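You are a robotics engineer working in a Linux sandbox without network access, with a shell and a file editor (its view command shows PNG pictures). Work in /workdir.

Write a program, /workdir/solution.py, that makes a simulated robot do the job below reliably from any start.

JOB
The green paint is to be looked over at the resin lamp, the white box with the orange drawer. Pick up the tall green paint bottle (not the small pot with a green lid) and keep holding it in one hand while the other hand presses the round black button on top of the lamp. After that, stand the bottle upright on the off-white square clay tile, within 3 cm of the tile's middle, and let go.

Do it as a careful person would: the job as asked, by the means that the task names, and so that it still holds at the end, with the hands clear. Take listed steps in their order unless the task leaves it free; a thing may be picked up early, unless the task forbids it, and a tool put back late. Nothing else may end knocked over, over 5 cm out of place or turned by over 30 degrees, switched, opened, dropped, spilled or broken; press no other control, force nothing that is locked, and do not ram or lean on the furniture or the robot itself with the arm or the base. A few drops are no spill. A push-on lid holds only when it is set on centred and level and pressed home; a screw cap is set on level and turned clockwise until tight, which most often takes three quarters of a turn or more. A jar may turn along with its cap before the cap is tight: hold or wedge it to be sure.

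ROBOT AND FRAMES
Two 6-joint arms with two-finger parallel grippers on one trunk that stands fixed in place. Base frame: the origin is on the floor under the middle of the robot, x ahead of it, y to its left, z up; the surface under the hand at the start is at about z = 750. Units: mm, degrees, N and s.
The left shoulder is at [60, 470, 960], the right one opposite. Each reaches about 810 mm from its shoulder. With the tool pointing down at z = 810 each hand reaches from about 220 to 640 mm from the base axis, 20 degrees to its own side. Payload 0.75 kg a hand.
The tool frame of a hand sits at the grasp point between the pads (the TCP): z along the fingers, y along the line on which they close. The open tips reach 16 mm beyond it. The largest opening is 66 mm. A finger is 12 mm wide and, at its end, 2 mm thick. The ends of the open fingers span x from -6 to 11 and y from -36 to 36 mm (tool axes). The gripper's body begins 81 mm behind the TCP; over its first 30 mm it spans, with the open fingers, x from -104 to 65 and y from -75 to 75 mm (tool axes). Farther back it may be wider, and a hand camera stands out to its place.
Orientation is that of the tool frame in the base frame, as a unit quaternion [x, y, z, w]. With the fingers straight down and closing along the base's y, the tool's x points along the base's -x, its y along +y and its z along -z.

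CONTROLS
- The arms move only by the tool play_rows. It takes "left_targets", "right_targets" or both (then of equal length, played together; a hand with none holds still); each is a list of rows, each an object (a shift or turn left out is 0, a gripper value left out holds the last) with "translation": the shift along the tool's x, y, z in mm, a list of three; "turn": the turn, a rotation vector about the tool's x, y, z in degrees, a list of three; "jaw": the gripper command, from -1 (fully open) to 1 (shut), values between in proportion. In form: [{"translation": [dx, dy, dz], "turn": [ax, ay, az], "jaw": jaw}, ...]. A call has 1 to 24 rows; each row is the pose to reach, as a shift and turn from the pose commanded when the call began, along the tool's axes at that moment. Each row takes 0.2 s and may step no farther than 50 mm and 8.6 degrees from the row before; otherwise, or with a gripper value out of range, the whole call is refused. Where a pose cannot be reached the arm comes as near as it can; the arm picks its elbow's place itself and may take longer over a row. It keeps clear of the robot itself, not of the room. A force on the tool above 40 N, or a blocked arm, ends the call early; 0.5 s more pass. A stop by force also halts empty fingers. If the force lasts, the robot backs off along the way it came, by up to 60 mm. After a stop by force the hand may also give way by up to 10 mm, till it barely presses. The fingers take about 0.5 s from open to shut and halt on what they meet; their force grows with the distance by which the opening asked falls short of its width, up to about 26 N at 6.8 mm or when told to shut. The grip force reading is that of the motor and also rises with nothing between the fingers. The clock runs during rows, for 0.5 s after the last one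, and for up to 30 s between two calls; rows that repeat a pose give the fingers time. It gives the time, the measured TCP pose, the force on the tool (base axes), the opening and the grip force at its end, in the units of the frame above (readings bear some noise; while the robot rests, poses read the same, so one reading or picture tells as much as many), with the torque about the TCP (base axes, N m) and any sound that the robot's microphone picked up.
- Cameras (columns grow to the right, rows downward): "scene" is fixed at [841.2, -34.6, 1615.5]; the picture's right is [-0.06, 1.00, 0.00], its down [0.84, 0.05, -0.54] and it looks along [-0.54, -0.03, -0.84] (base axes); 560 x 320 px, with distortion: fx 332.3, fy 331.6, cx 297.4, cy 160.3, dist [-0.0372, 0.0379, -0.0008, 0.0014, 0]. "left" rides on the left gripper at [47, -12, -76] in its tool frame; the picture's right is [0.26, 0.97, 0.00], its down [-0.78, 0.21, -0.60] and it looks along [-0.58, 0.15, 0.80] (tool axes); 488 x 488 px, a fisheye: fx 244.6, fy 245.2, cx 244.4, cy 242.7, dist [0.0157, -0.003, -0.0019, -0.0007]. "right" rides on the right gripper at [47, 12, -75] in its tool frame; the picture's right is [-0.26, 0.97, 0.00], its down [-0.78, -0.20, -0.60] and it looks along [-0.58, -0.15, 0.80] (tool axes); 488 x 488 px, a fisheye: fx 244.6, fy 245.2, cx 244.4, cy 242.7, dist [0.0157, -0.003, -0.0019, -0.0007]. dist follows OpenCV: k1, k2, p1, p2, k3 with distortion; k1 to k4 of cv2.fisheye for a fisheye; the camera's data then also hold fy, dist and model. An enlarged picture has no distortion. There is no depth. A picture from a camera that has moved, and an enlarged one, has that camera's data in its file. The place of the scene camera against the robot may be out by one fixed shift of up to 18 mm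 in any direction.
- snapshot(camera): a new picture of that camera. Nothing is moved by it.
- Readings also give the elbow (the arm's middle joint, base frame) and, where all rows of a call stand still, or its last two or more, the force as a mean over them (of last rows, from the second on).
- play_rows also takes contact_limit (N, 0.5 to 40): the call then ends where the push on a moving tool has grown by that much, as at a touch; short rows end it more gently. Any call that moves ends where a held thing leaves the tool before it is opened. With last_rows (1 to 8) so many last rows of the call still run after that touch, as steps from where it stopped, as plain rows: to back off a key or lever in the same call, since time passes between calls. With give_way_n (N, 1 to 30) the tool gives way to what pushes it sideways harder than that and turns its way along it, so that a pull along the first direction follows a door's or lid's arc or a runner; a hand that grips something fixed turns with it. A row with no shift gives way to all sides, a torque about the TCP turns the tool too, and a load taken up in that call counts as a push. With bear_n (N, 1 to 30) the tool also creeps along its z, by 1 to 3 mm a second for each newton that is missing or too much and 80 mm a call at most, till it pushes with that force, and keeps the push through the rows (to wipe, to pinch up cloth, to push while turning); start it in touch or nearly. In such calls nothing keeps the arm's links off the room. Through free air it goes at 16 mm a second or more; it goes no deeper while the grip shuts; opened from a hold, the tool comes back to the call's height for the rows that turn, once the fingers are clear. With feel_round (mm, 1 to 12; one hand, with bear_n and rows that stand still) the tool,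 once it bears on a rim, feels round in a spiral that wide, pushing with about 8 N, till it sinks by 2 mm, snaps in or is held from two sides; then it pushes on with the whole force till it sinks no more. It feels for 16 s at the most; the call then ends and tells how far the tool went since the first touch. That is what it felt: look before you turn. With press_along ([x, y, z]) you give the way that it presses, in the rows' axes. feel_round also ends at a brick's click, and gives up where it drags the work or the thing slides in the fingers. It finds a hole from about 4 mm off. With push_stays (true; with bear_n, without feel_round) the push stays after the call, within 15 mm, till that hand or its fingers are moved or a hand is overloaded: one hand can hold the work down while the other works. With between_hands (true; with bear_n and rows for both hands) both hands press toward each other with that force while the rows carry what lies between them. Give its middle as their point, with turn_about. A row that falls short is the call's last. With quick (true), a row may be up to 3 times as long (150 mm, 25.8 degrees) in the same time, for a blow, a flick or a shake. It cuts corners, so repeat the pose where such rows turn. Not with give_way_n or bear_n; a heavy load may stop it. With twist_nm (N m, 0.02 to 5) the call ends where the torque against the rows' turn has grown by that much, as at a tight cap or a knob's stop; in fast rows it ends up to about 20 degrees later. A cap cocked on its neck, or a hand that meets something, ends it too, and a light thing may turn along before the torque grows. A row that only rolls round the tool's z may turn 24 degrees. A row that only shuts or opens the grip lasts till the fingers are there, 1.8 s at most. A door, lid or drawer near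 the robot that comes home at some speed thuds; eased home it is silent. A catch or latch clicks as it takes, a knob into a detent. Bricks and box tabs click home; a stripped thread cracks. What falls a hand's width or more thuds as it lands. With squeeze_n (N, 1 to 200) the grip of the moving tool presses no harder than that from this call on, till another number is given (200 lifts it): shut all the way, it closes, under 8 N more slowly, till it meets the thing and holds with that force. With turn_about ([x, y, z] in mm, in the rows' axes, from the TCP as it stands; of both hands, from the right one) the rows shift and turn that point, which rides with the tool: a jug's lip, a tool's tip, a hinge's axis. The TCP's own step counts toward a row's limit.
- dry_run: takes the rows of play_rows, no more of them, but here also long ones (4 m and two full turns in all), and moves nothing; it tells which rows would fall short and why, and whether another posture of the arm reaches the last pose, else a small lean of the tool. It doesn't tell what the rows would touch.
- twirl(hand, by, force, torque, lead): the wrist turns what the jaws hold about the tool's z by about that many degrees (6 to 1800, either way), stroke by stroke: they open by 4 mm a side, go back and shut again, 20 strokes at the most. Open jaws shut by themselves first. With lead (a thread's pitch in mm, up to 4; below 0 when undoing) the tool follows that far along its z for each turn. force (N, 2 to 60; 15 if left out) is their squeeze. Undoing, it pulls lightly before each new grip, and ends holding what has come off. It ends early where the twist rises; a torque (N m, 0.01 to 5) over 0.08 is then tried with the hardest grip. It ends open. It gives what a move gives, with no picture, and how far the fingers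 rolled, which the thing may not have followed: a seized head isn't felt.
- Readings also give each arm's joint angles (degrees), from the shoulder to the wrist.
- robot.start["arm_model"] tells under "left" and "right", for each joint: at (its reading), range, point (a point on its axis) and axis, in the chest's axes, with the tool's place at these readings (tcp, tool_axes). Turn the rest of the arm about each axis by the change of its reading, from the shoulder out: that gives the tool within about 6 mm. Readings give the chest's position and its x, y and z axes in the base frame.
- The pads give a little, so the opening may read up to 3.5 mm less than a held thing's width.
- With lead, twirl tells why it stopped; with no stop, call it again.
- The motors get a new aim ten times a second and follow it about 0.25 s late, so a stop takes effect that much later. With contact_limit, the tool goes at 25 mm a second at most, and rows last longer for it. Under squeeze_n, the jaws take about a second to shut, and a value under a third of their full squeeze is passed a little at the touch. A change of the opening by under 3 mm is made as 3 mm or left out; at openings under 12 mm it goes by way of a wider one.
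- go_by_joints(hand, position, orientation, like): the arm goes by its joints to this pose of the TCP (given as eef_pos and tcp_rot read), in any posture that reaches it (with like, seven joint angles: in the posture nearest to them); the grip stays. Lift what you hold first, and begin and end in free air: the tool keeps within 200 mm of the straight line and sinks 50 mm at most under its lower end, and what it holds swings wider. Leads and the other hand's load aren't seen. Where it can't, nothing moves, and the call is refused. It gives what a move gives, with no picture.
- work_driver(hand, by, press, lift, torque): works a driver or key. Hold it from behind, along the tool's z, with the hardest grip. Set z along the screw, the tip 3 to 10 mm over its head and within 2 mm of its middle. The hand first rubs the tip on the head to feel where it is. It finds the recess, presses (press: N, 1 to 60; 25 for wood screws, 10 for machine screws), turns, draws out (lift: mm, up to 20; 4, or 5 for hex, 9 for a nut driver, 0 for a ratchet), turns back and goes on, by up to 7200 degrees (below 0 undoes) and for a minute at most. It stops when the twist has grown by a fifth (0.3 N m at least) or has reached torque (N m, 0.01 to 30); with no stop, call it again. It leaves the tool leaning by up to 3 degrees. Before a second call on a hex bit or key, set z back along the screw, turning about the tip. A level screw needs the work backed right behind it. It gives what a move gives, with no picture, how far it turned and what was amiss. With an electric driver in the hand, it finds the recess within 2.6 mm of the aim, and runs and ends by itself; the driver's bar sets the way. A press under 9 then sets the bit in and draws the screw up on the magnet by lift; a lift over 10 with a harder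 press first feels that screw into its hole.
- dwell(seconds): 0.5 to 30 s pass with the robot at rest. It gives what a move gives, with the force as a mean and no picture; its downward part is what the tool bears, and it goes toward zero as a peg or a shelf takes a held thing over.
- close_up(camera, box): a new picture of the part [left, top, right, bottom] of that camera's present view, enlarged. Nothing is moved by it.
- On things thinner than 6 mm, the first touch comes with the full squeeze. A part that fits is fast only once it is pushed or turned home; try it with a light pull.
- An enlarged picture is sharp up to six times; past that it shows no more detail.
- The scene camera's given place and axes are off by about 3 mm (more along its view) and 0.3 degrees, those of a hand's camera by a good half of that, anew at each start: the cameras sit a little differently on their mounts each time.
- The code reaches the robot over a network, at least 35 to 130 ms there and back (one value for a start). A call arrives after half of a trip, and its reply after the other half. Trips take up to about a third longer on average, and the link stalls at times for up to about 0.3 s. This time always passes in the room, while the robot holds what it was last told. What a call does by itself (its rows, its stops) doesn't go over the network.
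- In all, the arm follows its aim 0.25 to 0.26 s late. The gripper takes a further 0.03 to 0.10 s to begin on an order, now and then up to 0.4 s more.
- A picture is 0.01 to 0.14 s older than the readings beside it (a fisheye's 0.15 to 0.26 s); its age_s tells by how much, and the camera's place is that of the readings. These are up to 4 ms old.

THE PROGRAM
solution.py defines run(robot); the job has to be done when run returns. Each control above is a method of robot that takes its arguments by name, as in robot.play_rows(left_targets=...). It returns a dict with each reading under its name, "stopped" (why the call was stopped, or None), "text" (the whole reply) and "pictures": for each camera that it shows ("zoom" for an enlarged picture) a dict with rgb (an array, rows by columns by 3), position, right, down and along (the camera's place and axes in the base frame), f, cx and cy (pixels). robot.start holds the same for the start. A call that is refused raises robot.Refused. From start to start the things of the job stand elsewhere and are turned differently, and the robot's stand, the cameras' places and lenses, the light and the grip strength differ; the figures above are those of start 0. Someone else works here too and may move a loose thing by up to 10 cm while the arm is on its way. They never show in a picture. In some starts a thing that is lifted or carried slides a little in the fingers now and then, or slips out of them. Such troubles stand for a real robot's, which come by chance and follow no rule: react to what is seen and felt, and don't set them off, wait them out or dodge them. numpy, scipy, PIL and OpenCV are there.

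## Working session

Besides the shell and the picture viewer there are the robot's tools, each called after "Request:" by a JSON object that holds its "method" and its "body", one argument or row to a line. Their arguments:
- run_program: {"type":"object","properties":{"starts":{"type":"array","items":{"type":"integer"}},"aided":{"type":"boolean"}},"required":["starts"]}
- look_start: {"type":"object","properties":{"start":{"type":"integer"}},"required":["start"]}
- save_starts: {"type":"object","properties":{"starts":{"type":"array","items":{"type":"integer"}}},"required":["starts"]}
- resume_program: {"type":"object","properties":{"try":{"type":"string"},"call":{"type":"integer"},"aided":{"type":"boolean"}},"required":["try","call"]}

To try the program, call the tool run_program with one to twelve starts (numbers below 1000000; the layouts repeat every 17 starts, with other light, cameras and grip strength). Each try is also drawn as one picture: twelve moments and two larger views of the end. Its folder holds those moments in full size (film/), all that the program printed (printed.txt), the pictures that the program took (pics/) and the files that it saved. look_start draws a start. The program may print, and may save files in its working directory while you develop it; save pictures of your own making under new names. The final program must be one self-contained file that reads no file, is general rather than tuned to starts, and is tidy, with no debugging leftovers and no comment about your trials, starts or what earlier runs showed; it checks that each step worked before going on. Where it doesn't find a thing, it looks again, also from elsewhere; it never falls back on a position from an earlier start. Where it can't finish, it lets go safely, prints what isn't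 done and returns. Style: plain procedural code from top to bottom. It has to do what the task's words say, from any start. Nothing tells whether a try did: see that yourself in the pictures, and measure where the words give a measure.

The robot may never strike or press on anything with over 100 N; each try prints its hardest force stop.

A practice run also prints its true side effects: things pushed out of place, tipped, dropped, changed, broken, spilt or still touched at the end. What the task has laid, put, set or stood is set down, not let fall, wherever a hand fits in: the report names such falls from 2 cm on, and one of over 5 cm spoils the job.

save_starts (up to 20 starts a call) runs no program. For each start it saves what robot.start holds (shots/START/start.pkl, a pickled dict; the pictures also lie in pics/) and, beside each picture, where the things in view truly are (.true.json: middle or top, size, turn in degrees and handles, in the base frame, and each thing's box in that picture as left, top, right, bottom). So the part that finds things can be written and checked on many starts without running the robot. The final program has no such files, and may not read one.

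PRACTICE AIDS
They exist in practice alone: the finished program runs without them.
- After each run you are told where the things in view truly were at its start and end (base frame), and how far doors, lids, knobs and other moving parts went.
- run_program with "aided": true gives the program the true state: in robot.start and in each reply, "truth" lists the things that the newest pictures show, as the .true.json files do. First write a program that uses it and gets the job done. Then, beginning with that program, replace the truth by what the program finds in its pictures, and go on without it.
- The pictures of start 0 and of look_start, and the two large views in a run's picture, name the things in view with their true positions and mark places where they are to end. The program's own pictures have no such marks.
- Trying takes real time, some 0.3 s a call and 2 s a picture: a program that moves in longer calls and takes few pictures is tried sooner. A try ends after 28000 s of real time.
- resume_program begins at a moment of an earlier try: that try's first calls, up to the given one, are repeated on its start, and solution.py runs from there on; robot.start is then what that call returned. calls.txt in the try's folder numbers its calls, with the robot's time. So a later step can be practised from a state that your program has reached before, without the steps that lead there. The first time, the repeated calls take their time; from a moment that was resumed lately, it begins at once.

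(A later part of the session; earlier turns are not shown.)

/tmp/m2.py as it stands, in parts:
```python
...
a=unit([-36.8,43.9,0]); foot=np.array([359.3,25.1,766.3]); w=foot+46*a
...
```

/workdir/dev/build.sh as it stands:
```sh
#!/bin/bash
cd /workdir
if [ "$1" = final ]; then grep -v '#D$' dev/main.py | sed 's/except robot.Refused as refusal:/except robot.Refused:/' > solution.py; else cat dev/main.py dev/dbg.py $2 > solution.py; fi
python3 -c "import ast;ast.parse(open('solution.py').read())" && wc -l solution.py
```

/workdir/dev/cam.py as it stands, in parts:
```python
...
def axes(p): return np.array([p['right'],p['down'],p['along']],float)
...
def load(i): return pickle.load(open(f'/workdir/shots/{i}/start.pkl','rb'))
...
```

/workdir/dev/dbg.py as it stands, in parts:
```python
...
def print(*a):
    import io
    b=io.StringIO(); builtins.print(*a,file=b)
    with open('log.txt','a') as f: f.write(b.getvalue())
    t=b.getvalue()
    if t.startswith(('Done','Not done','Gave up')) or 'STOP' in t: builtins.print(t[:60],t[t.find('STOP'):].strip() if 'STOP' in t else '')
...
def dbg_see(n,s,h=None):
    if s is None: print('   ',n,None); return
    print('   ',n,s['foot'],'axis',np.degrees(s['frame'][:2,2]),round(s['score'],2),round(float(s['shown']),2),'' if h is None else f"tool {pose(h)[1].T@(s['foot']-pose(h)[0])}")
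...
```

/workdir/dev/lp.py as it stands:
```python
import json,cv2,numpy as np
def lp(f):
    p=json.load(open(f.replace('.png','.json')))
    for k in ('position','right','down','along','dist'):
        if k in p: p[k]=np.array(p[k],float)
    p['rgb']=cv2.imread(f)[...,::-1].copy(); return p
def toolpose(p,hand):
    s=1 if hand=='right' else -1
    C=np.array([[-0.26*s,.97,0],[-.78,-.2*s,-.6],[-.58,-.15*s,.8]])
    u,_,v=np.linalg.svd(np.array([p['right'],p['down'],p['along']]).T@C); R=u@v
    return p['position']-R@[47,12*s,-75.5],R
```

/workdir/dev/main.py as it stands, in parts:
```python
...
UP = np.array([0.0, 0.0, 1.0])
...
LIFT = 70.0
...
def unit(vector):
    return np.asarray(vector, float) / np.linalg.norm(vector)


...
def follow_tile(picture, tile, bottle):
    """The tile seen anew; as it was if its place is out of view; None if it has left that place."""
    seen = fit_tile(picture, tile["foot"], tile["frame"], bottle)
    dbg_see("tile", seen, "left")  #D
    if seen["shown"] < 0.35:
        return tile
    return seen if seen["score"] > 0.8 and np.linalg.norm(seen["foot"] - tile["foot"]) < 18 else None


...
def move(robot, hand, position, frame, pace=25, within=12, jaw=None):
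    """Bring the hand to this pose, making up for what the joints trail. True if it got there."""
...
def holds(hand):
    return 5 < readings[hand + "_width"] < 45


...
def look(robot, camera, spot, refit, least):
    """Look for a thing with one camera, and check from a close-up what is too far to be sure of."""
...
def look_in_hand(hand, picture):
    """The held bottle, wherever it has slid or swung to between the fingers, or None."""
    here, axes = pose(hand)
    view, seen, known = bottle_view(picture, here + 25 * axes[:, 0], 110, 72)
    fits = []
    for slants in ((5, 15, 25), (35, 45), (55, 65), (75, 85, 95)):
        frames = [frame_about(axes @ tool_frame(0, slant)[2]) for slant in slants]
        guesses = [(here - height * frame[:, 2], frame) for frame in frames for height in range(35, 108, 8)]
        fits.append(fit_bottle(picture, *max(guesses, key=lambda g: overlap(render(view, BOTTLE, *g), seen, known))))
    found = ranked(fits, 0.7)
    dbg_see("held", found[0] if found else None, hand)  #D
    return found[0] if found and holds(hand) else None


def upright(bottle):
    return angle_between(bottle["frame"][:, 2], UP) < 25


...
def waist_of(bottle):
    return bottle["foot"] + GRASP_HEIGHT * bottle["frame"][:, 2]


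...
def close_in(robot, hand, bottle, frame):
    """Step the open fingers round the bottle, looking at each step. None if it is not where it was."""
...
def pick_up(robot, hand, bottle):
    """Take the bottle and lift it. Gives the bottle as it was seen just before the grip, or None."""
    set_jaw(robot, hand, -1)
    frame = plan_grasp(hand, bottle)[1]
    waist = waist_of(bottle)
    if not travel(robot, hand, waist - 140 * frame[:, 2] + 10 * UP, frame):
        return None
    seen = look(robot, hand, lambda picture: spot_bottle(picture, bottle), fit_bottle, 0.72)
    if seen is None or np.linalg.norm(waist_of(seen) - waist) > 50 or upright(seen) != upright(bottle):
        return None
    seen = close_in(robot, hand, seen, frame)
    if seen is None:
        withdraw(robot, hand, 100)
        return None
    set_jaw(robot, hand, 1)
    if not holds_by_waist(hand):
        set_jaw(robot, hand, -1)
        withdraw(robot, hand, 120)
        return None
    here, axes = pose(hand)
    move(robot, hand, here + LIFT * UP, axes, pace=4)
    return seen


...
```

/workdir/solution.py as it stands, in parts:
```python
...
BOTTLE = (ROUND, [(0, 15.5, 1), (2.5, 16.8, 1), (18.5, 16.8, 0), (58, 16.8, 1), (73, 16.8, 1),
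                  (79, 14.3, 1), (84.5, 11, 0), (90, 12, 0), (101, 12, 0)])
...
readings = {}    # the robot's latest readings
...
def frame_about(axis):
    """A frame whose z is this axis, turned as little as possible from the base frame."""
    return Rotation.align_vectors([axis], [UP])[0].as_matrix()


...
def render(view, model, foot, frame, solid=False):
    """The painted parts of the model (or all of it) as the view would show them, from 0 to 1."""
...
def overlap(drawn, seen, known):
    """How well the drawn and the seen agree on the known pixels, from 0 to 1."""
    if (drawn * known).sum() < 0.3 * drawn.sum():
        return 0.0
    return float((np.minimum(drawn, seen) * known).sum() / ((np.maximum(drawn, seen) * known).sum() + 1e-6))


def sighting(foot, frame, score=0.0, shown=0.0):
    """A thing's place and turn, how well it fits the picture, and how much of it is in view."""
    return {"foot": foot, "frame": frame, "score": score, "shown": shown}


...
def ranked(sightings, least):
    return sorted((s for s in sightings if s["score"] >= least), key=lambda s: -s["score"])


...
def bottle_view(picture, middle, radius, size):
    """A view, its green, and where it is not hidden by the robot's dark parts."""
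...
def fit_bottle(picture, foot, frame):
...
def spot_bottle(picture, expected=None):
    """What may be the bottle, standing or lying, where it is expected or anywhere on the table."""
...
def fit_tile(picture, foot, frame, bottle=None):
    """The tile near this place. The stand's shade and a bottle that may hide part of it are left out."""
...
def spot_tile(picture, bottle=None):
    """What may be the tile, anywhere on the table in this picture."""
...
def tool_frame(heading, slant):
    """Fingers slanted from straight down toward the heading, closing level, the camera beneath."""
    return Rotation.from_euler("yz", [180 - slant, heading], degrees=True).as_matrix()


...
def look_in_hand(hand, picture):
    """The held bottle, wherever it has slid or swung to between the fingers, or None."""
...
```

View /tmp/f0.png

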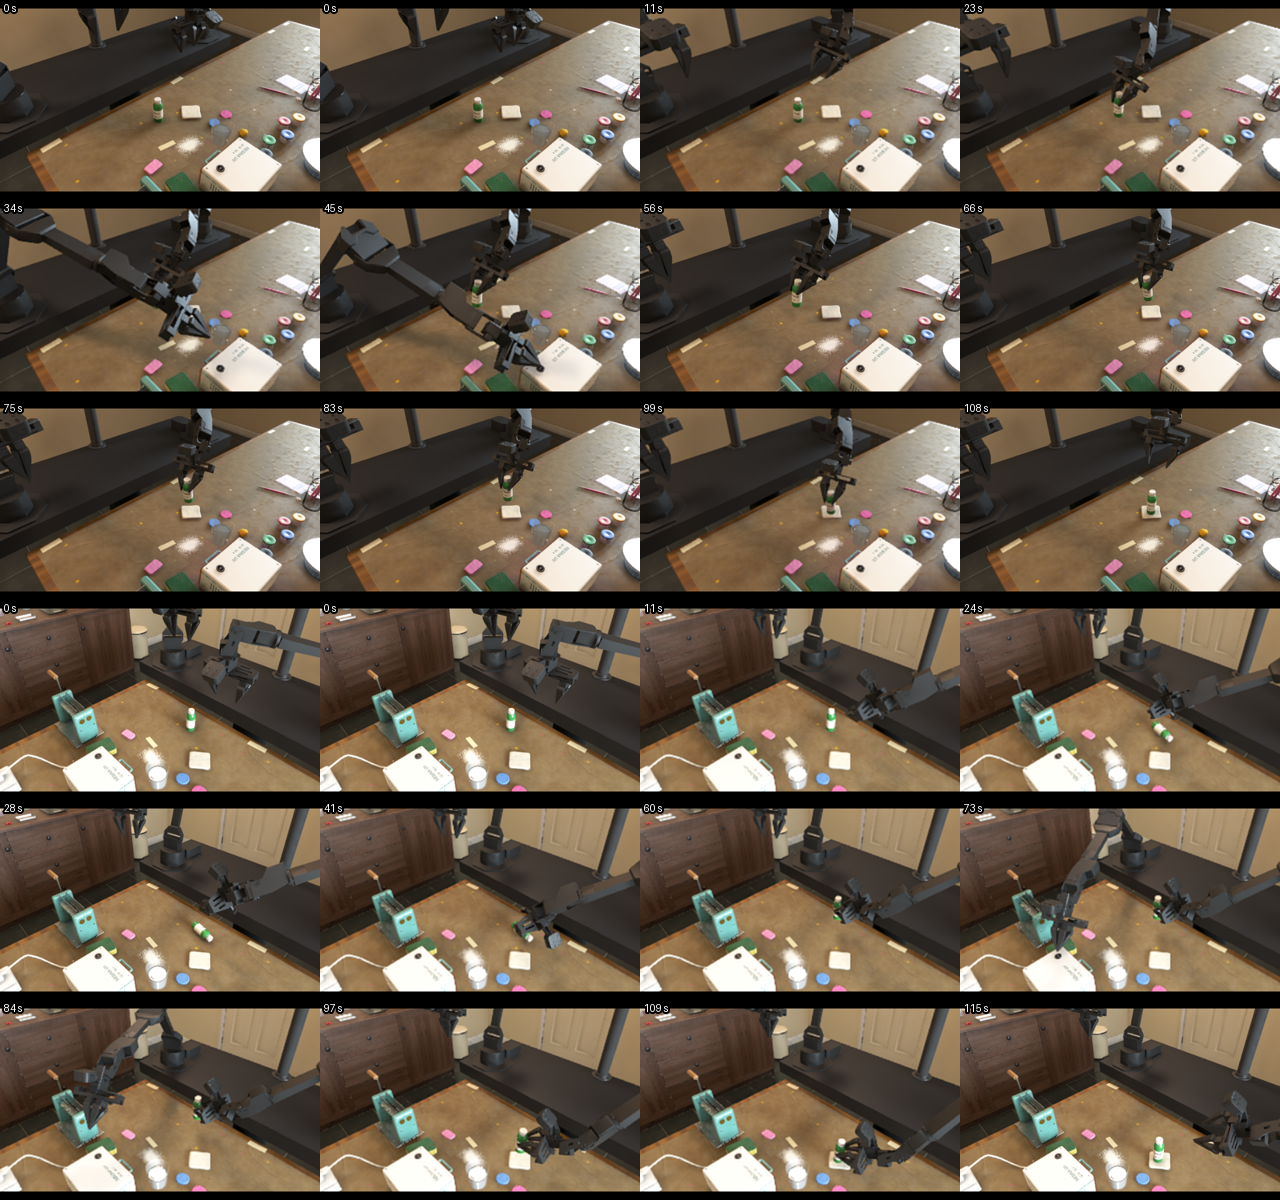

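View /tmp/f2.png

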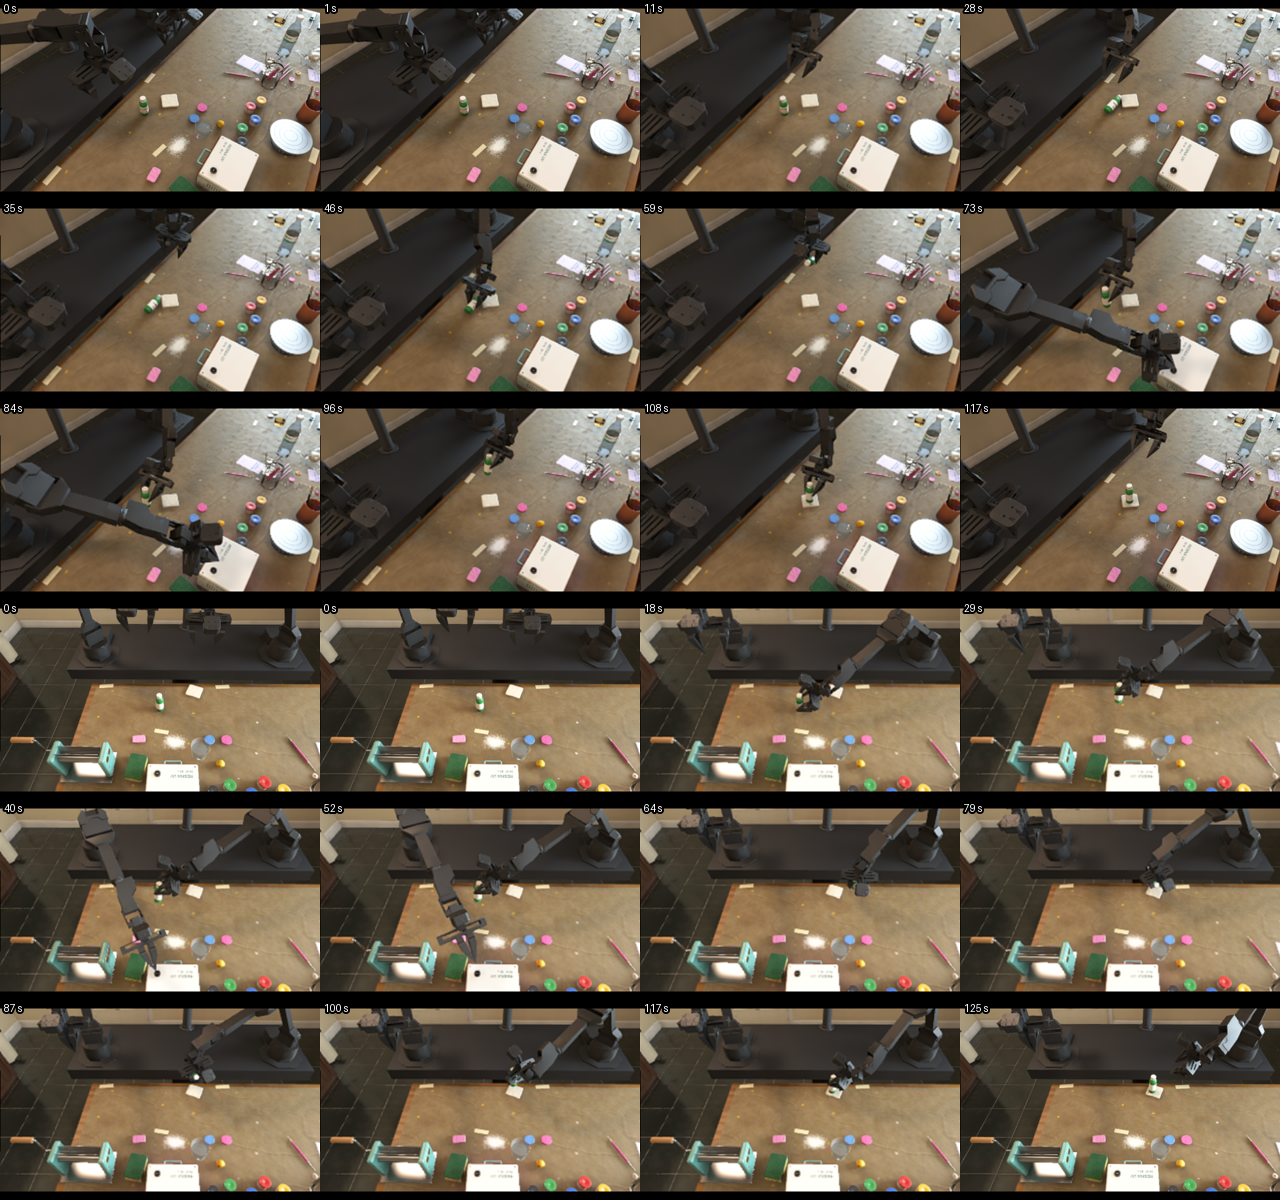

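```bash
cd /workdir && export OMP_NUM_THREADS=1 && python3 - <<'E'
from PIL import Image
rows=[('5002',['025','056','060','062','071','080','089']),('5011',['025','056','060','063','067','082','106']),('5006',['020','024','043','048']),('5009',['020','024','043','049'])]
o=Image.new('RGB',(7*280,3*280))
k=0
for r,(s,ns) in enumerate(rows):
    for c,n in enumerate(ns):
        im=Image.open(f'runs/045_start{s}/pics/{n}_left.png').resize((280,280))
        if r<2: o.paste(im,(c*280,r*280))
        elif r==2: o.paste(im,(c*280,2*280))
        elif c<3: o.paste(im,((4+c)*280,2*280))
o.save('/tmp/a.png')
E
cat > /tmp/t.py <<'E'
import sys; sys.path.insert(0,'dev'); sys.path.insert(0,'.')
import solution as S, numpy as np
from lp import lp, toolpose
from scipy.spatial.transform import Rotation
np.set_printoptions(precision=1,suppress=True)
def go(s,seq,scene):
    tile=None
    for n,kind in seq:
        p=lp(f'runs/045_start{s}/pics/{n}_left.png')
        pos,R=toolpose(p,'left')
        S.readings.update({'left_eef_pos':pos,'left_tcp_rot':Rotation.from_matrix(R).as_quat(),'left_width':32})
        b=S.look_in_hand('left',p)
        print(s,n,kind,'tcp',pos,'bottle',b and (b['foot'],np.degrees(b['frame'][:2,2]),round(b['score'],2),R.T@(b['foot']-pos)))
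        if kind=='view':
            tiles=[S.fit_tile(p,g['foot'],np.eye(3),b) for g in S.spot_tile(p,b)[:2]+[S.sighting(np.array(scene),np.eye(3))]]
            tile=S.ranked(tiles,0)[0]; t=tile
        elif kind=='f':
            t=S.fit_tile(p,tile['foot'],tile['frame'],b)
            if t['score']>0.8: tile=t
        else: continue
        print('      tile',t['foot'],np.degrees(t['frame'][:2,2]),round(t['score'],2),round(float(t['shown']),2))
go('5002',[('025',''),('060','view'),('062','f'),('068','view'),('071','f'),('077','view'),('080','f'),('086','view'),('089','f'),('091','f'),('098','f')],[408,52,750.])
go('5011',[('025',''),('056',''),('060','view'),('063','f'),('067','f'),('073',''),('082','view'),('085','f'),('087','f'),('106','f')],[241,25,750.])
E
python3 /tmp/t.py
```

```text
5002 025  tcp [355.3 -72.8 862.7] bottle (array([357.9, -72.9, 794.2]), array([-1.4,  5.5]), 0.84, array([52.2, -1.1, 44.4]))
5002 060 view tcp [312.1  96.1 873.1] bottle (array([313.4, 113.8, 807.9]), array([-1. , -8.2]), 0.82, array([52.1, -1.3, 43. ]))
      tile [412.2  45.  750.6] [-0.6 -0.2] 0.98 0.83
5002 062 f tcp [395.4  28.1 885.6] bottle (array([399.5,  45.1, 819.1]), array([-4.2, -7.1]), 0.83, array([53. ,  0.7, 43.8]))
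      tile [419.   47.6 744.6] [-1.1 -0.2] 0.98 0.68
5002 068 view tcp [291.7 104.1 876.5] bottle (array([292.1, 122.9, 810.3]), array([-0.8, -8.8]), 0.83, array([53.2,  0.5, 43.6]))
      tile [415.4  42.2 748. ] [-1.1  0.2] 0.98 0.96
5002 071 f tcp [402.2  24.2 881.5] bottle (array([404.7,  41.7, 814.3]), array([-3. , -7.5]), 0.83, array([53.5,  1.7, 44.4]))
      tile [420.1  47.7 742.7] [-1.3  0.2] 0.98 0.65
5002 077 view tcp [314.3  90.3 876.7] bottle (array([314.1, 109.6, 809.8]), array([-0.5, -9. ]), 0.83, array([53.6,  1.7, 44.3]))
      tile [410.8  45.3 752.8] [-0.3 -0.3] 0.98 0.77
5002 080 f tcp [398.4  26.  886.8] bottle (array([399.7,  43.6, 816.9]), array([-2.4, -6.5]), 0.85, array([55. ,  1.9, 46.5]))
      tile [420.4  47.8 742.6] [-0.6 -0.4] 0.98 0.69
5002 086 view tcp [264.7 125.6 881.5] bottle (array([264.9, 143.8, 810.5]), array([-1.1, -7. ]), 0.87, array([55. ,  1.5, 48.5]))
      tile [414.5  40.6 750. ] [-1.3 -0.2] 0.97 1.0
5002 089 f tcp [408.9  15.3 879. ] bottle (array([409.1,  33.7, 808.2]), array([-1.6, -6.9]), 0.86, array([54.9,  1.4, 48.4]))
      tile [420.1  47.9 742. ] [-1.5 -0.1] 0.98 0.6
5002 091 f tcp [422.2  22.6 844.4] bottle (array([423.2,  40.9, 773.5]), array([-2.2, -7. ]), 0.85, array([55. ,  1.5, 48.4]))
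      tile [416.8  48.5 744.5] [-1.8 -0. ] 0.98 0.56
5002 098 f tcp [416.6  27.7 830.7] bottle (array([417.9,  46.2, 760. ]), array([-2.7, -6.9]), 0.85, array([55.2,  1.4, 48. ]))
      tile [414.9  49.6 746.5] [-2.6 -0.2] 0.97 0.6
5011 025  tcp [ 352.9 -143.9  864.9] bottle (array([ 353.7, -141.3,  799. ]), array([0.7, 6.2]), 0.83, array([51.8,  3.9, 40.6]))
5011 056  tcp [ 354.2 -146.3  892.9] bottle (array([ 355. , -143.7,  827.2]), array([1. , 6.4]), 0.82, array([51.9,  3.8, 40.2]))
5011 060 view tcp [292.7 107.9 837.4] bottle (array([232.6, 113.3, 806.3]), array([48.6, -1.9]), 0.9, array([53.1,  4.4, 42.1]))
      tile [241.5  29.7 746.9] [ 0.7 -0.1] 0.98 1.0
5011 063 f tcp [244.6  14.5 874.1] bottle (array([233.9,   2.4, 851.5]), array([17., 41.]), 0.87, array([ 4.5, -4.3, 27. ]))
      tile [239.2  26.6 745.4] [ 2.1 -4.8] 0.83 0.79
5011 067 f tcp [251.3  26.4 803.1] bottle (array([193.5,   5.5, 771.9]), array([45.9, 17.6]), 0.84, array([55.7,  5. , 40.2]))
      tile [240.9  34.5 746. ] [ 2.4 -5. ] 0.0 0.18
5011 073  tcp [245.6  19.1 797.4] bottle (array([187.1,  -2.8, 768.4]), array([46.6, 18.3]), 0.84, array([57.1,  4.9, 38.2]))
5011 082 view tcp [363.8  98.7 904.7] bottle (array([362.2, 110.2, 838.5]), array([ 3.5, -3.5]), 0.87, array([55.2,  4. , 38.1]))
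      tile [234.5  20.3 753.9] [1.8 0.8] 0.98 1.0
5011 085 f tcp [234.2   7.3 868. ] bottle (array([235. ,  20.3, 801.3]), array([ 4.2, -8.7]), 0.89, array([55.3,  2.8, 39.3]))
      tile [237.6  26.5 749.8] [1.8 0.8] 0.98 0.52
5011 087 f tcp [238.7  11.4 828.8] bottle (array([239.2,  25.7, 764.6]), array([ 2.8, -4.2]), 0.86, array([54.5,  3.7, 36.7]))
      tile [240.6  24.  750.7] [2.4 0.5] 0.97 0.6
5011 106 f tcp [243.2   4.3 827.3] bottle (array([246.1,  13.5, 763.7]), array([0.9, 1.5]), 0.86, array([53.8,  3.6, 35.1]))
      tile [241.8  23.3 751.3] [3.  0.3] 0.98 0.56
```

View /tmp/a.png

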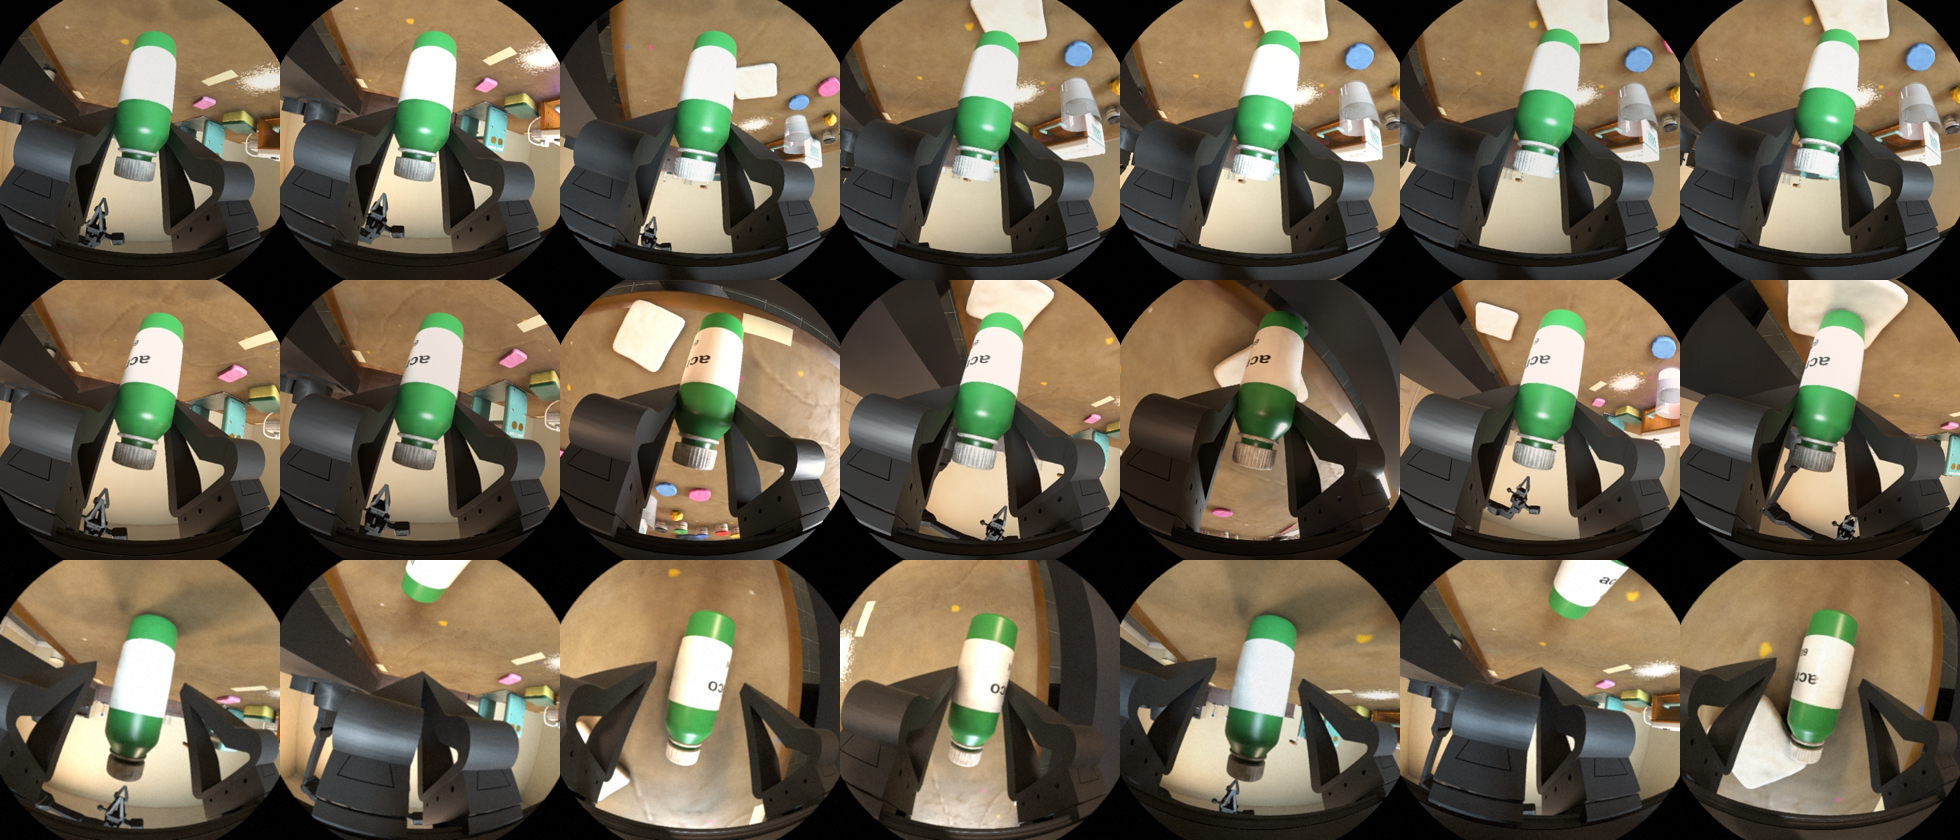

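```bash
cd /workdir && export OMP_NUM_THREADS=1 && cat > /tmp/t.py <<'E'
import sys; sys.path.insert(0,'dev'); sys.path.insert(0,'.')
import solution as S, numpy as np
from solution import *
from lp import lp, toolpose
np.set_printoptions(precision=1,suppress=True)
rng=np.random.default_rng(0)
def cands(picture,here,axes):
    view, seen, known = bottle_view(picture, here + 25 * axes[:, 0], 110, 72)
    for slants in ((5, 15, 25), (35, 45), (55, 65), (75, 85, 95)):
        frames = [frame_about(axes @ tool_frame(0, slant)[2]) for slant in slants]
        guesses = [(here - height * frame[:, 2], frame) for frame in frames for height in range(35, 108, 8)]
        g=max(guesses, key=lambda g: overlap(render(view, BOTTLE, *g), seen, known))
        b=fit_bottle(picture, *g)
        loc=b['frame'].T@(here-b['foot'])
        print('    ',slants,'score %.2f shown %.2f'%(b['score'],b['shown']),'foot',axes.T@(b['foot']-here),'axis',axes.T@b['frame'][:,2]*10,'off axis %.0f h %.0f'%(np.linalg.norm(loc[:2]),loc[2]))
for s,ns in (('5002',['062','071','080']),('5011',['056','063'])):
  for n in ns:
    p=lp(f'runs/045_start{s}/pics/{n}_left.png')
    pos,R=toolpose(p,'left')
    for k in range(2):
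        print(s,n)
        cands(p,pos+k*rng.normal(0,1,3),R)
E
python3 /tmp/t.py
```

```text
5002 062
     (5, 15, 25) score 0.83 shown 0.97 foot [53.   0.7 43.8] axis [-6.8  0.  -7.3] off axis 9 h 68
     (35, 45) score 0.82 shown 0.97 foot [52.9  0.7 44. ] axis [-6.8  0.  -7.3] off axis 9 h 68
     (55, 65) score 0.82 shown 0.96 foot [52.9  0.6 43.9] axis [-6.8  0.1 -7.3] off axis 9 h 68
     (75, 85, 95) score 0.82 shown 0.98 foot [53.2  0.7 44.1] axis [-6.9  0.1 -7.2] off axis 8 h 69
5002 062
     (5, 15, 25) score 0.83 shown 0.97 foot [53.6  0.8 43.7] axis [-6.8  0.  -7.3] off axis 9 h 69
     (35, 45) score 0.82 shown 0.96 foot [53.4  0.6 43.6] axis [-6.8  0.1 -7.3] off axis 10 h 68
     (55, 65) score 0.82 shown 0.97 foot [53.5  0.4 44.1] axis [-6.8  0.1 -7.3] off axis 9 h 69
     (75, 85, 95) score 0.82 shown 0.97 foot [53.8  0.6 44. ] axis [-6.9  0.1 -7.2] off axis 9 h 69
5002 071
     (5, 15, 25) score 0.83 shown 0.97 foot [53.5  1.7 44.4] axis [-6.8 -0.1 -7.3] off axis 9 h 69
     (35, 45) score 0.82 shown 0.97 foot [53.3  1.6 44.3] axis [-6.8 -0.1 -7.3] off axis 9 h 69
     (55, 65) score 0.82 shown 0.97 foot [53.3  1.4 43.8] axis [-6.8 -0.  -7.3] off axis 9 h 68
     (75, 85, 95) score 0.82 shown 0.96 foot [53.3  1.7 43.6] axis [-6.8 -0.1 -7.3] off axis 10 h 68
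5002 071
     (5, 15, 25) score 0.83 shown 0.98 foot [53.9  3.3 44.3] axis [-6.9 -0.1 -7.2] off axis 9 h 69
     (35, 45) score 0.81 shown 0.97 foot [53.7  3.  43.7] axis [-6.8 -0.  -7.3] off axis 10 h 69
     (55, 65) score 0.82 shown 0.97 foot [53.9  3.1 43.8] axis [-6.9 -0.1 -7.3] off axis 10 h 69
     (75, 85, 95) score 0.65 shown 0.54 foot [ 82.9 -18.8  -1.1] axis [-9.5  2.4 -1.8] off axis 16 h 83
5002 080
     (5, 15, 25) score 0.85 shown 0.99 foot [55.   1.8 46.4] axis [-6.7 -0.1 -7.4] off axis 10 h 71
     (35, 45) score 0.85 shown 0.98 foot [55.   1.9 46.5] axis [-6.7 -0.2 -7.4] off axis 10 h 71
     (55, 65) score 0.84 shown 0.98 foot [55.   1.7 46.2] axis [-6.7 -0.1 -7.4] off axis 10 h 71
     (75, 85, 95) score 0.65 shown 0.67 foot [ 83.3 -16.7   4.4] axis [-9.5  2.2 -2.2] off axis 14 h 84
5002 080
     (5, 15, 25) score 0.86 shown 0.98 foot [55.3  2.6 46.1] axis [-6.7 -0.2 -7.4] off axis 10 h 71
     (35, 45) score 0.84 shown 0.98 foot [54.9  2.5 45.7] axis [-6.7 -0.1 -7.5] off axis 11 h 71
     (55, 65) score 0.84 shown 0.98 foot [55.2  2.7 46. ] axis [-6.7 -0.1 -7.4] off axis 10 h 71
     (75, 85, 95) score 0.65 shown 0.67 foot [ 83.1 -16.5   4.6] axis [-9.5  2.2 -2.2] off axis 15 h 84
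5011 056
     (5, 15, 25) score 0.82 shown 0.67 foot [ 8.6  9.5 30.8] axis [ 0.6 -1.8 -9.8] off axis 11 h 31
     (35, 45) score 0.82 shown 0.97 foot [51.8  3.6 40.2] axis [-6.8 -0.2 -7.3] off axis 11 h 65
     (55, 65) score 0.82 shown 0.97 foot [51.5  3.8 40.5] axis [-6.8 -0.2 -7.3] off axis 10 h 65
     (75, 85, 95) score 0.82 shown 0.98 foot [51.9  3.8 40.2] axis [-6.9 -0.2 -7.2] off axis 10 h 65
5011 056
     (5, 15, 25) score 0.80 shown 0.72 foot [12.2  8.2 33.7] axis [ 0.1 -1.7 -9.9] off axis 13 h 35
     (35, 45) score 0.82 shown 0.98 foot [52.7  2.6 39.8] axis [-6.9 -0.2 -7.3] off axis 11 h 65
     (55, 65) score 0.82 shown 0.98 foot [52.8  2.4 39.8] axis [-6.9 -0.2 -7.2] off axis 11 h 65
     (75, 85, 95) score 0.83 shown 0.98 foot [52.8  2.6 39.8] axis [-6.9 -0.3 -7.2] off axis 11 h 65
5011 063
     (5, 15, 25) score 0.87 shown 0.54 foot [ 4.5 -4.3 27. ] axis [ 1.5  0.2 -9.9] off axis 9 h 26
     (35, 45) score 0.86 shown 0.95 foot [51.9  4.  39.3] axis [-6.9 -0.6 -7.2] off axis 11 h 64
     (55, 65) score 0.86 shown 0.96 foot [52.1  3.9 39.4] axis [-6.9 -0.6 -7.2] off axis 10 h 65
     (75, 85, 95) score 0.85 shown 0.95 foot [52.   3.7 39.2] axis [-6.9 -0.6 -7.2] off axis 10 h 64
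5011 063
     (5, 15, 25) score 0.87 shown 0.54 foot [ 6.5 -3.6 27.7] axis [ 1.2  0.2 -9.9] off axis 10 h 27
     (35, 45) score 0.86 shown 0.96 foot [52.7  4.8 39. ] axis [-6.9 -0.7 -7.2] off axis 11 h 65
     (55, 65) score 0.86 shown 0.96 foot [52.6  4.7 39. ] axis [-6.9 -0.6 -7.2] off axis 11 h 65
     (75, 85, 95) score 0.86 shown 0.95 foot [52.6  4.6 38.9] axis [-6.9 -0.6 -7.2] off axis 11 h 65
```

```bash
cd /workdir && export OMP_NUM_THREADS=1 && cat > /tmp/t.py <<'E'
import sys; sys.path.insert(0,'dev'); sys.path.insert(0,'.')
import solution as S, numpy as np
from lp import lp, toolpose
from scipy.spatial.transform import Rotation
np.set_printoptions(precision=1,suppress=True)
d='runs/045_start5002/pics/'
b=S.spot_bottle(lp(d+'013_left.png'))[0]
for n in ('015','017','020'):
    b=S.fit_bottle(lp(d+n+'_left.png'),b['foot'],b['frame']); print(b['foot'],np.degrees(b['frame'][:2,2]))
up=b['frame'][:,2]
sc=S.spot_tile(lp(d+'054_scene.png'))[0]; sc=S.fit_tile(lp(d+'055_zoom.png'),sc['foot'],sc['frame']); print('scene tile',sc['foot'])
tile=None
for n,kind in [('060','view'),('062','f'),('068','view'),('071','f'),('077','view'),('080','f'),('086','view'),('089','f'),('091','f'),('098','f')]:
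    p=lp(d+f'{n}_left.png')
    pos,R=toolpose(p,'left')
    S.readings.update({'left_eef_pos':pos,'left_tcp_rot':Rotation.from_matrix(R).as_quat(),'left_width':32})
    b=S.look_in_hand('left',p)
    if kind=='view':
        tiles=[S.fit_tile(p,g['foot'],S.frame_about(up),b) for g in S.spot_tile(p,b)[:2]+[sc]]
        tile=S.ranked(tiles,0)[0]; t=tile; j=0
    else:
        t=S.fit_tile(p,tile['foot'],tile['frame'],b); j=np.linalg.norm(t['foot']-tile['foot'])
        if t['score']>0.8: tile=t
    print(n,kind,'tile',t['foot'],np.degrees(t['frame'][:2,2]),round(t['score'],2),round(float(t['shown']),2),'jump',round(j,1))
E
python3 /tmp/t.py
```

```text
[356.8 -68.1 749.7] [-3.1 -2.8]
[357.4 -68.4 749.8] [-3.  -3.3]
[357.1 -67.6 749.3] [-1.8 -7.4]
scene tile [396.6  79.3 750. ]
060 view tile [401.4  52.5 761.2] [-0.8 -6. ] 0.97 0.77 jump 0
062 f tile [419.3  47.2 744.6] [-1.4 -5.9] 0.98 0.7 jump 25.0
068 view tile [406.4  48.4 756.1] [-1.9 -4.9] 0.96 0.91 jump 0
071 f tile [420.4  47.2 742.5] [-2.  -4.9] 0.98 0.67 jump 19.6
077 view tile [401.4  51.3 762. ] [-0.4 -5.8] 0.97 0.72 jump 0
080 f tile [420.7  47.4 742.8] [-0.4 -5.7] 0.98 0.71 jump 27.5
086 view tile [413.4  41.6 750.8] [-2.4 -2.7] 0.97 1.0 jump 0
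089 f tile [420.2  47.6 741.8] [-2.5 -2.6] 0.98 0.61 jump 12.8
091 f tile [416.1  49.1 745.2] [-2.8 -2.4] 0.98 0.56 jump 5.5
098 f tile [414.6  49.7 746.8] [-3.1 -2.5] 0.98 0.6 jump 2.3
```

```bash
cd /workdir && export OMP_NUM_THREADS=1 && python3 - <<'E'
s=open('dev/main.py').read()
def rep(old,new):
    global s
    assert s.count(old)==1,(s.count(old),old)
    s=s.replace(old,new)
rep('''    found = ranked(fits, 0.7)
    dbg_see("held", found[0] if found else None, hand)  #D
    return found[0] if found and holds(hand) else None
''','''    bottle = max(ranked(fits, 0.7), key=lambda seen: seen["score"] * seen["shown"], default=None)
    dbg_see("held", bottle, hand)  #D
    return bottle if holds(hand) else None
''')
rep('''    return seen if seen["score"] > 0.8 and np.linalg.norm(seen["foot"] - tile["foot"]) < 18 else None
''','''    leeway = 35 if seen["score"] > 0.93 else 18
    return seen if seen["score"] > 0.8 and np.linalg.norm(seen["foot"] - tile["foot"]) < leeway else None
''')
rep('''    seen = look(robot, hand, lambda picture: spot_bottle(picture, bottle), fit_bottle, 0.72)
    if seen is None or np.linalg.norm(waist_of(seen) - waist) > 50 or upright(seen) != upright(bottle):
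        return None
    seen = close_in(robot, hand, seen, frame)
    if seen is None:
''','''    far = look(robot, hand, lambda picture: spot_bottle(picture, bottle), fit_bottle, 0.72)
    if far is None or np.linalg.norm(waist_of(far) - waist) > 50 or upright(far) != upright(bottle):
        return None
    near = close_in(robot, hand, far, frame)
    if near is None:
''')
rep('''    move(robot, hand, here + LIFT * UP, axes, pace=4)
    return seen
''','''    move(robot, hand, here + LIFT * UP, axes, pace=4)
    return sighting(near["foot"], frame_about(unit(far["frame"][:, 2] + near["frame"][:, 2])))
''')
rep("Gives the bottle as it was seen just before the grip, or None.","Gives the bottle as it was seen before the grip, or None.")
open('dev/main.py','w').write(s)
E
dev/build.sh final; nproc; cat > /tmp/reg.py <<'E'
import sys,glob; sys.path.insert(0,'dev'); sys.path.insert(0,'.')
import cv2; cv2.setNumThreads(1)
import solution as S, numpy as np
from solution import *
from lp import lp, toolpose
from multiprocessing import Pool
np.set_printoptions(precision=1,suppress=True)
def one(f):
    picture=lp(f); here,axes=toolpose(picture,'left')
    view, seen, known = bottle_view(picture, here + 25 * axes[:, 0], 110, 72)
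    if seen.sum()<150: return None
    fits=[]
    for slants in ((5, 15, 25), (35, 45), (55, 65), (75, 85, 95)):
        frames = [frame_about(axes @ tool_frame(0, slant)[2]) for slant in slants]
        guesses = [(here - height * frame[:, 2], frame) for frame in frames for height in range(35, 108, 8)]
        b=fit_bottle(picture, *max(guesses, key=lambda g: overlap(render(view, BOTTLE, *g), seen, known)))
        loc=b['frame'].T@(here-b['foot'])
        fits.append((b['score'],float(b['shown']),axes.T@(b['foot']-here),axes.T@b['frame'][:,2],np.linalg.norm(loc[:2]),loc[2]))
    return f,fits
fs=sorted(f for r in ('024','025','041','045','034') for f in glob.glob(f'runs/{r}_*/pics/*_left.png'))
print(len(fs))
with Pool() as p: res=[r for r in p.map(one,fs,4) if r]
import pickle; pickle.dump(res,open('/tmp/reg.pkl','wb'))
E
time python3 /tmp/reg.py; python3 - <<'E'
import pickle,numpy as np
np.set_printoptions(precision=1,suppress=True)
res=pickle.load(open('/tmp/reg.pkl','rb'))
sh=[]
for f,fits in res:
    ok=[x for x in fits if x[0]>=0.7]
    if not ok: continue
    a=max(ok,key=lambda x:x[0]); b=max(ok,key=lambda x:x[0]*x[1])
    if b[4]<18: sh.append((round(b[1],2),f,b[0],b[2],b[4],b[5]))
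    if np.linalg.norm(a[2]-b[2])>6: print(f,'old %.2f %.2f'%a[:2],a[2],'new %.2f %.2f'%b[:2],b[2],'off %.0f h %.0f'%b[4:])
print(len(sh))
for x in sorted(sh,key=lambda x:x[0])[:15]: print(x)
E
```

```text
897 solution.py
1
906
runs/045_start5011/pics/063_left.png old 0.87 0.54 [ 4.5 -4.3 27. ] new 0.86 0.96 [52.1  3.9 39.4] off 10 h 65
270
(0.88, 'runs/041_start4010/pics/058_left.png', 0.8870576024055481, array([41.2, -1.3, 15. ]), np.float64(6.228337689999764), np.float64(43.45776854968305))
(0.93, 'runs/025_start3006/pics/057_left.png', 0.9307279586791992, array([40.9,  1.4, 17.5]), np.float64(2.075576132199489), np.float64(44.50644889275857))
(0.94, 'runs/024_start216/pics/070_left.png', 0.8586324453353882, array([37. ,  0.3, 23.6]), np.float64(4.63765209678004), np.float64(43.625279411773064))
(0.95, 'runs/024_start219/pics/064_left.png', 0.9086238741874695, array([40.5,  0.1, 16.9]), np.float64(4.031664738117332), np.float64(43.66514653814961))
(0.95, 'runs/025_start3007/pics/065_left.png', 0.9060503244400024, array([41.7,  0.6, 17.1]), np.float64(4.623135182114231), np.float64(44.84792797529119))
(0.95, 'runs/041_start4010/pics/060_left.png', 0.8919974565505981, array([41. ,  0.5, 16. ]), np.float64(4.88082270535341), np.float64(43.73300374286001))
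(0.95, 'runs/045_start5011/pics/106_left.png', 0.8597249984741211, array([53.9,  3.7, 35.8]), np.float64(10.760544279925323), np.float64(63.908460742415855))
(0.96, 'runs/024_start216/pics/058_left.png', 0.8544324636459351, array([36.7,  0.5, 24.1]), np.float64(4.721449735891706), np.float64(43.669065441041596))
(0.96, 'runs/024_start216/pics/061_left.png', 0.857937753200531, array([36.8,  0.4, 24.3]), np.float64(4.203238634420073), np.float64(43.90692162128023))
(0.96, 'runs/024_start219/pics/062_left.png', 0.9087328910827637, array([40.5,  0.1, 16.8]), np.float64(4.258922218729204), np.float64(43.60825131094848))
(0.96, 'runs/024_start219/pics/077_left.png', 0.901559591293335, array([40.3,  0.5, 17.4]), np.float64(3.7210816886848104), np.float64(43.768552630974064))
(0.96, 'runs/024_start222/pics/052_left.png', 0.8954409956932068, array([42.1, -1.2, 11.2]), np.float64(4.85032955458333), np.float64(43.323738822975756))
(0.96, 'runs/025_start3007/pics/063_left.png', 0.9064987897872925, array([41.6,  0.5, 17. ]), np.float64(4.891940170604622), np.float64(44.71019085546272))
(0.96, 'runs/025_start3007/pics/079_left.png', 0.8927416801452637, array([41.7,  0.9, 17.3]), np.float64(4.3545432505422355), np.float64(44.96084100399072))
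(0.96, 'runs/034_start2/pics/134_left.png', 0.8829305171966553, array([33.1, -1.6, 25.5]), np.float64(1.150411516838361), np.float64(41.79042494378161))
real	0m46.771s
user	1m21.759s
sys	0m1.425s
```

```bash
cd /workdir && cp dev/main.py dev/main_046.py && dev/build.sh final && grep -n -E "dbg|#D|open\(|truth|refusal" solution.py; awk 'length>120{print FILENAME": "FNR}' solution.py; cp solution.py dev/final_046.py
```

```text
897 solution.py
```

Request:
{"method": "run_program", "body": {
  "starts": [5002,5011]
}}

```text
start 5002: the program ran to its end; ended at 82 s after 65 calls; force stops 0; side effects: none; picture: runs/046_start5002/film.png
truly, at the start (base frame, mm): acrylic paint bottle middle [355.0, -69.0, 799.0], turned -1.0 degrees; resin lamp button middle [685.0, -130.0, 843.0], slid to -0.0 (shut 0.0, open 2.0); dry clay tile middle [408.0, 52.0, 754.0], turned 49.0 degrees; lid middle [355.0, -69.0, 846.0], turned -1.0 degrees; clay disc middle [511.0, 70.0, 754.0], turned -90.0 degrees; clay disc middle [510.0, 140.0, 754.0], turned -90.0 degrees; rinsing cup middle [575.0, 22.0, 788.0], turned -90.0 degrees; yellow clay ball middle [616.0, 100.0, 763.0]; green paint pot lid middle [699.0, 119.0, 779.0], turned -90.0 degrees; pink polymer clay slab middle [510.0, -220.0, 754.0], turned -84.0 degrees; green paint pot middle [699.0, 119.0, 765.0], turned -90.0 degrees; red paint pot lid middle [688.0, 242.0, 779.0], turned -90.0 degrees; resin pot lid middle [722.0, 59.0, 779.0], turned -90.0 degrees; resin lamp drawer middle [683.0, -80.0, 774.0], slid to 0.0 (shut 0.0, open 100.0); red paint pot middle [688.0, 242.0, 765.0], turned -90.0 degrees; resin pot middle [722.0, 59.0, 765.0], turned -90.0 degrees
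truly, at the end (base frame, mm): acrylic paint bottle middle [411.0, 47.0, 807.0], turned 14.0 degrees; resin lamp button middle [685.0, -130.0, 843.0], slid to -0.0 (shut 0.0, open 2.0); dry clay tile middle [408.0, 52.0, 754.0], turned 50.0 degrees; lid middle [411.0, 46.0, 854.0], turned 14.0 degrees; clay disc middle [510.0, 140.0, 754.0], turned -90.0 degrees; clay disc middle [511.0, 70.0, 754.0], turned -90.0 degrees; rinsing cup middle [575.0, 22.0, 788.0], turned -90.0 degrees; yellow clay ball middle [616.0, 100.0, 763.0]; clay roller crank middle [616.0, -443.0, 874.0], turned to 0.0 degrees (shut 0.0, open 360.0); green paint pot lid middle [699.0, 119.0, 779.0], turned -90.0 degrees; red paint pot lid middle [688.0, 242.0, 779.0], turned -90.0 degrees; green paint pot middle [699.0, 119.0, 765.0], turned -90.0 degrees; red paint pot middle [688.0, 242.0, 765.0], turned -90.0 degrees; resin pot lid middle [722.0, 59.0, 779.0], turned -90.0 degrees; blue paint pot lid middle [728.0, 188.0, 779.0], turned -90.0 degrees; ribbed modelling tool middle [562.0, 423.0, 754.0], turned -160.0 degrees
truly, parts that move: resin lamp button slides from 0 (shut) to 2 (open) mm: -0 at the start, -0 to 1.5 on the way, -0 at the end; resin lamp drawer slides from 0 (shut) to 100 (open) mm: 0 at the start, 0 to 0 on the way, 0 at the end; clay roller crank turns from 0 (shut) to 360 (open) degrees: 0 at the start, 0 to 0 on the way, 0 at the end
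Done.

start 5011: the program ran to its end; ended at 82 s after 66 calls; force stops 0; side effects: none; picture: runs/046_start5011/film.png
truly, at the start (base frame, mm): acrylic paint bottle middle [351.0, -139.0, 799.0], turned -93.0 degrees; resin lamp button middle [685.0, -130.0, 843.0], slid to -0.0 (shut 0.0, open 2.0); dry clay tile middle [241.0, 25.0, 754.0], turned -22.0 degrees; lid middle [351.0, -139.0, 846.0], turned -93.0 degrees; clay disc middle [511.0, 71.0, 754.0], turned -90.0 degrees; clay disc middle [510.0, 141.0, 754.0], turned -90.0 degrees; rinsing cup middle [575.0, 22.0, 788.0], turned -90.0 degrees; pink polymer clay slab middle [510.0, -220.0, 754.0], turned -84.0 degrees
truly, at the end (base frame, mm): acrylic paint bottle middle [242.0, 17.0, 807.0], turned -124.0 degrees; resin lamp button middle [685.0, -130.0, 843.0], slid to -0.0 (shut 0.0, open 2.0); dry clay tile middle [241.0, 25.0, 754.0], turned -22.0 degrees; lid middle [242.0, 17.0, 854.0], turned -124.0 degrees; clay disc middle [511.0, 71.0, 754.0], turned -90.0 degrees; clay disc middle [510.0, 141.0, 754.0], turned -90.0 degrees; clay roller crank middle [616.0, -443.0, 874.0], turned to 0.0 degrees (shut 0.0, open 360.0); rinsing cup middle [575.0, 22.0, 788.0], turned -90.0 degrees; back roller middle [644.0, -395.0, 855.0], turned to 0.0 degrees (shut 0.0, open 360.0); yellow clay ball middle [616.0, 100.0, 763.0]; pink polymer clay slab middle [510.0, -220.0, 754.0], turned -84.0 degrees; green paint pot lid middle [699.0, 119.0, 779.0], turned -90.0 degrees
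truly, parts that move: resin lamp button slides from 0 (shut) to 2 (open) mm: -0 at the start, -0 to 1.5 on the way, -0 at the end; clay roller crank turns from 0 (shut) to 360 (open) degrees: 0 at the start, 0 to 0 on the way, 0 at the end; back roller turns from 0 (shut) to 360 (open) degrees: 0 at the start, 0 to 0 on the way, 0 at the end; resin lamp drawer slides from 0 (shut) to 100 (open) mm: 0 at the start, 0 to 0 on the way, 0 at the end
Done.
```

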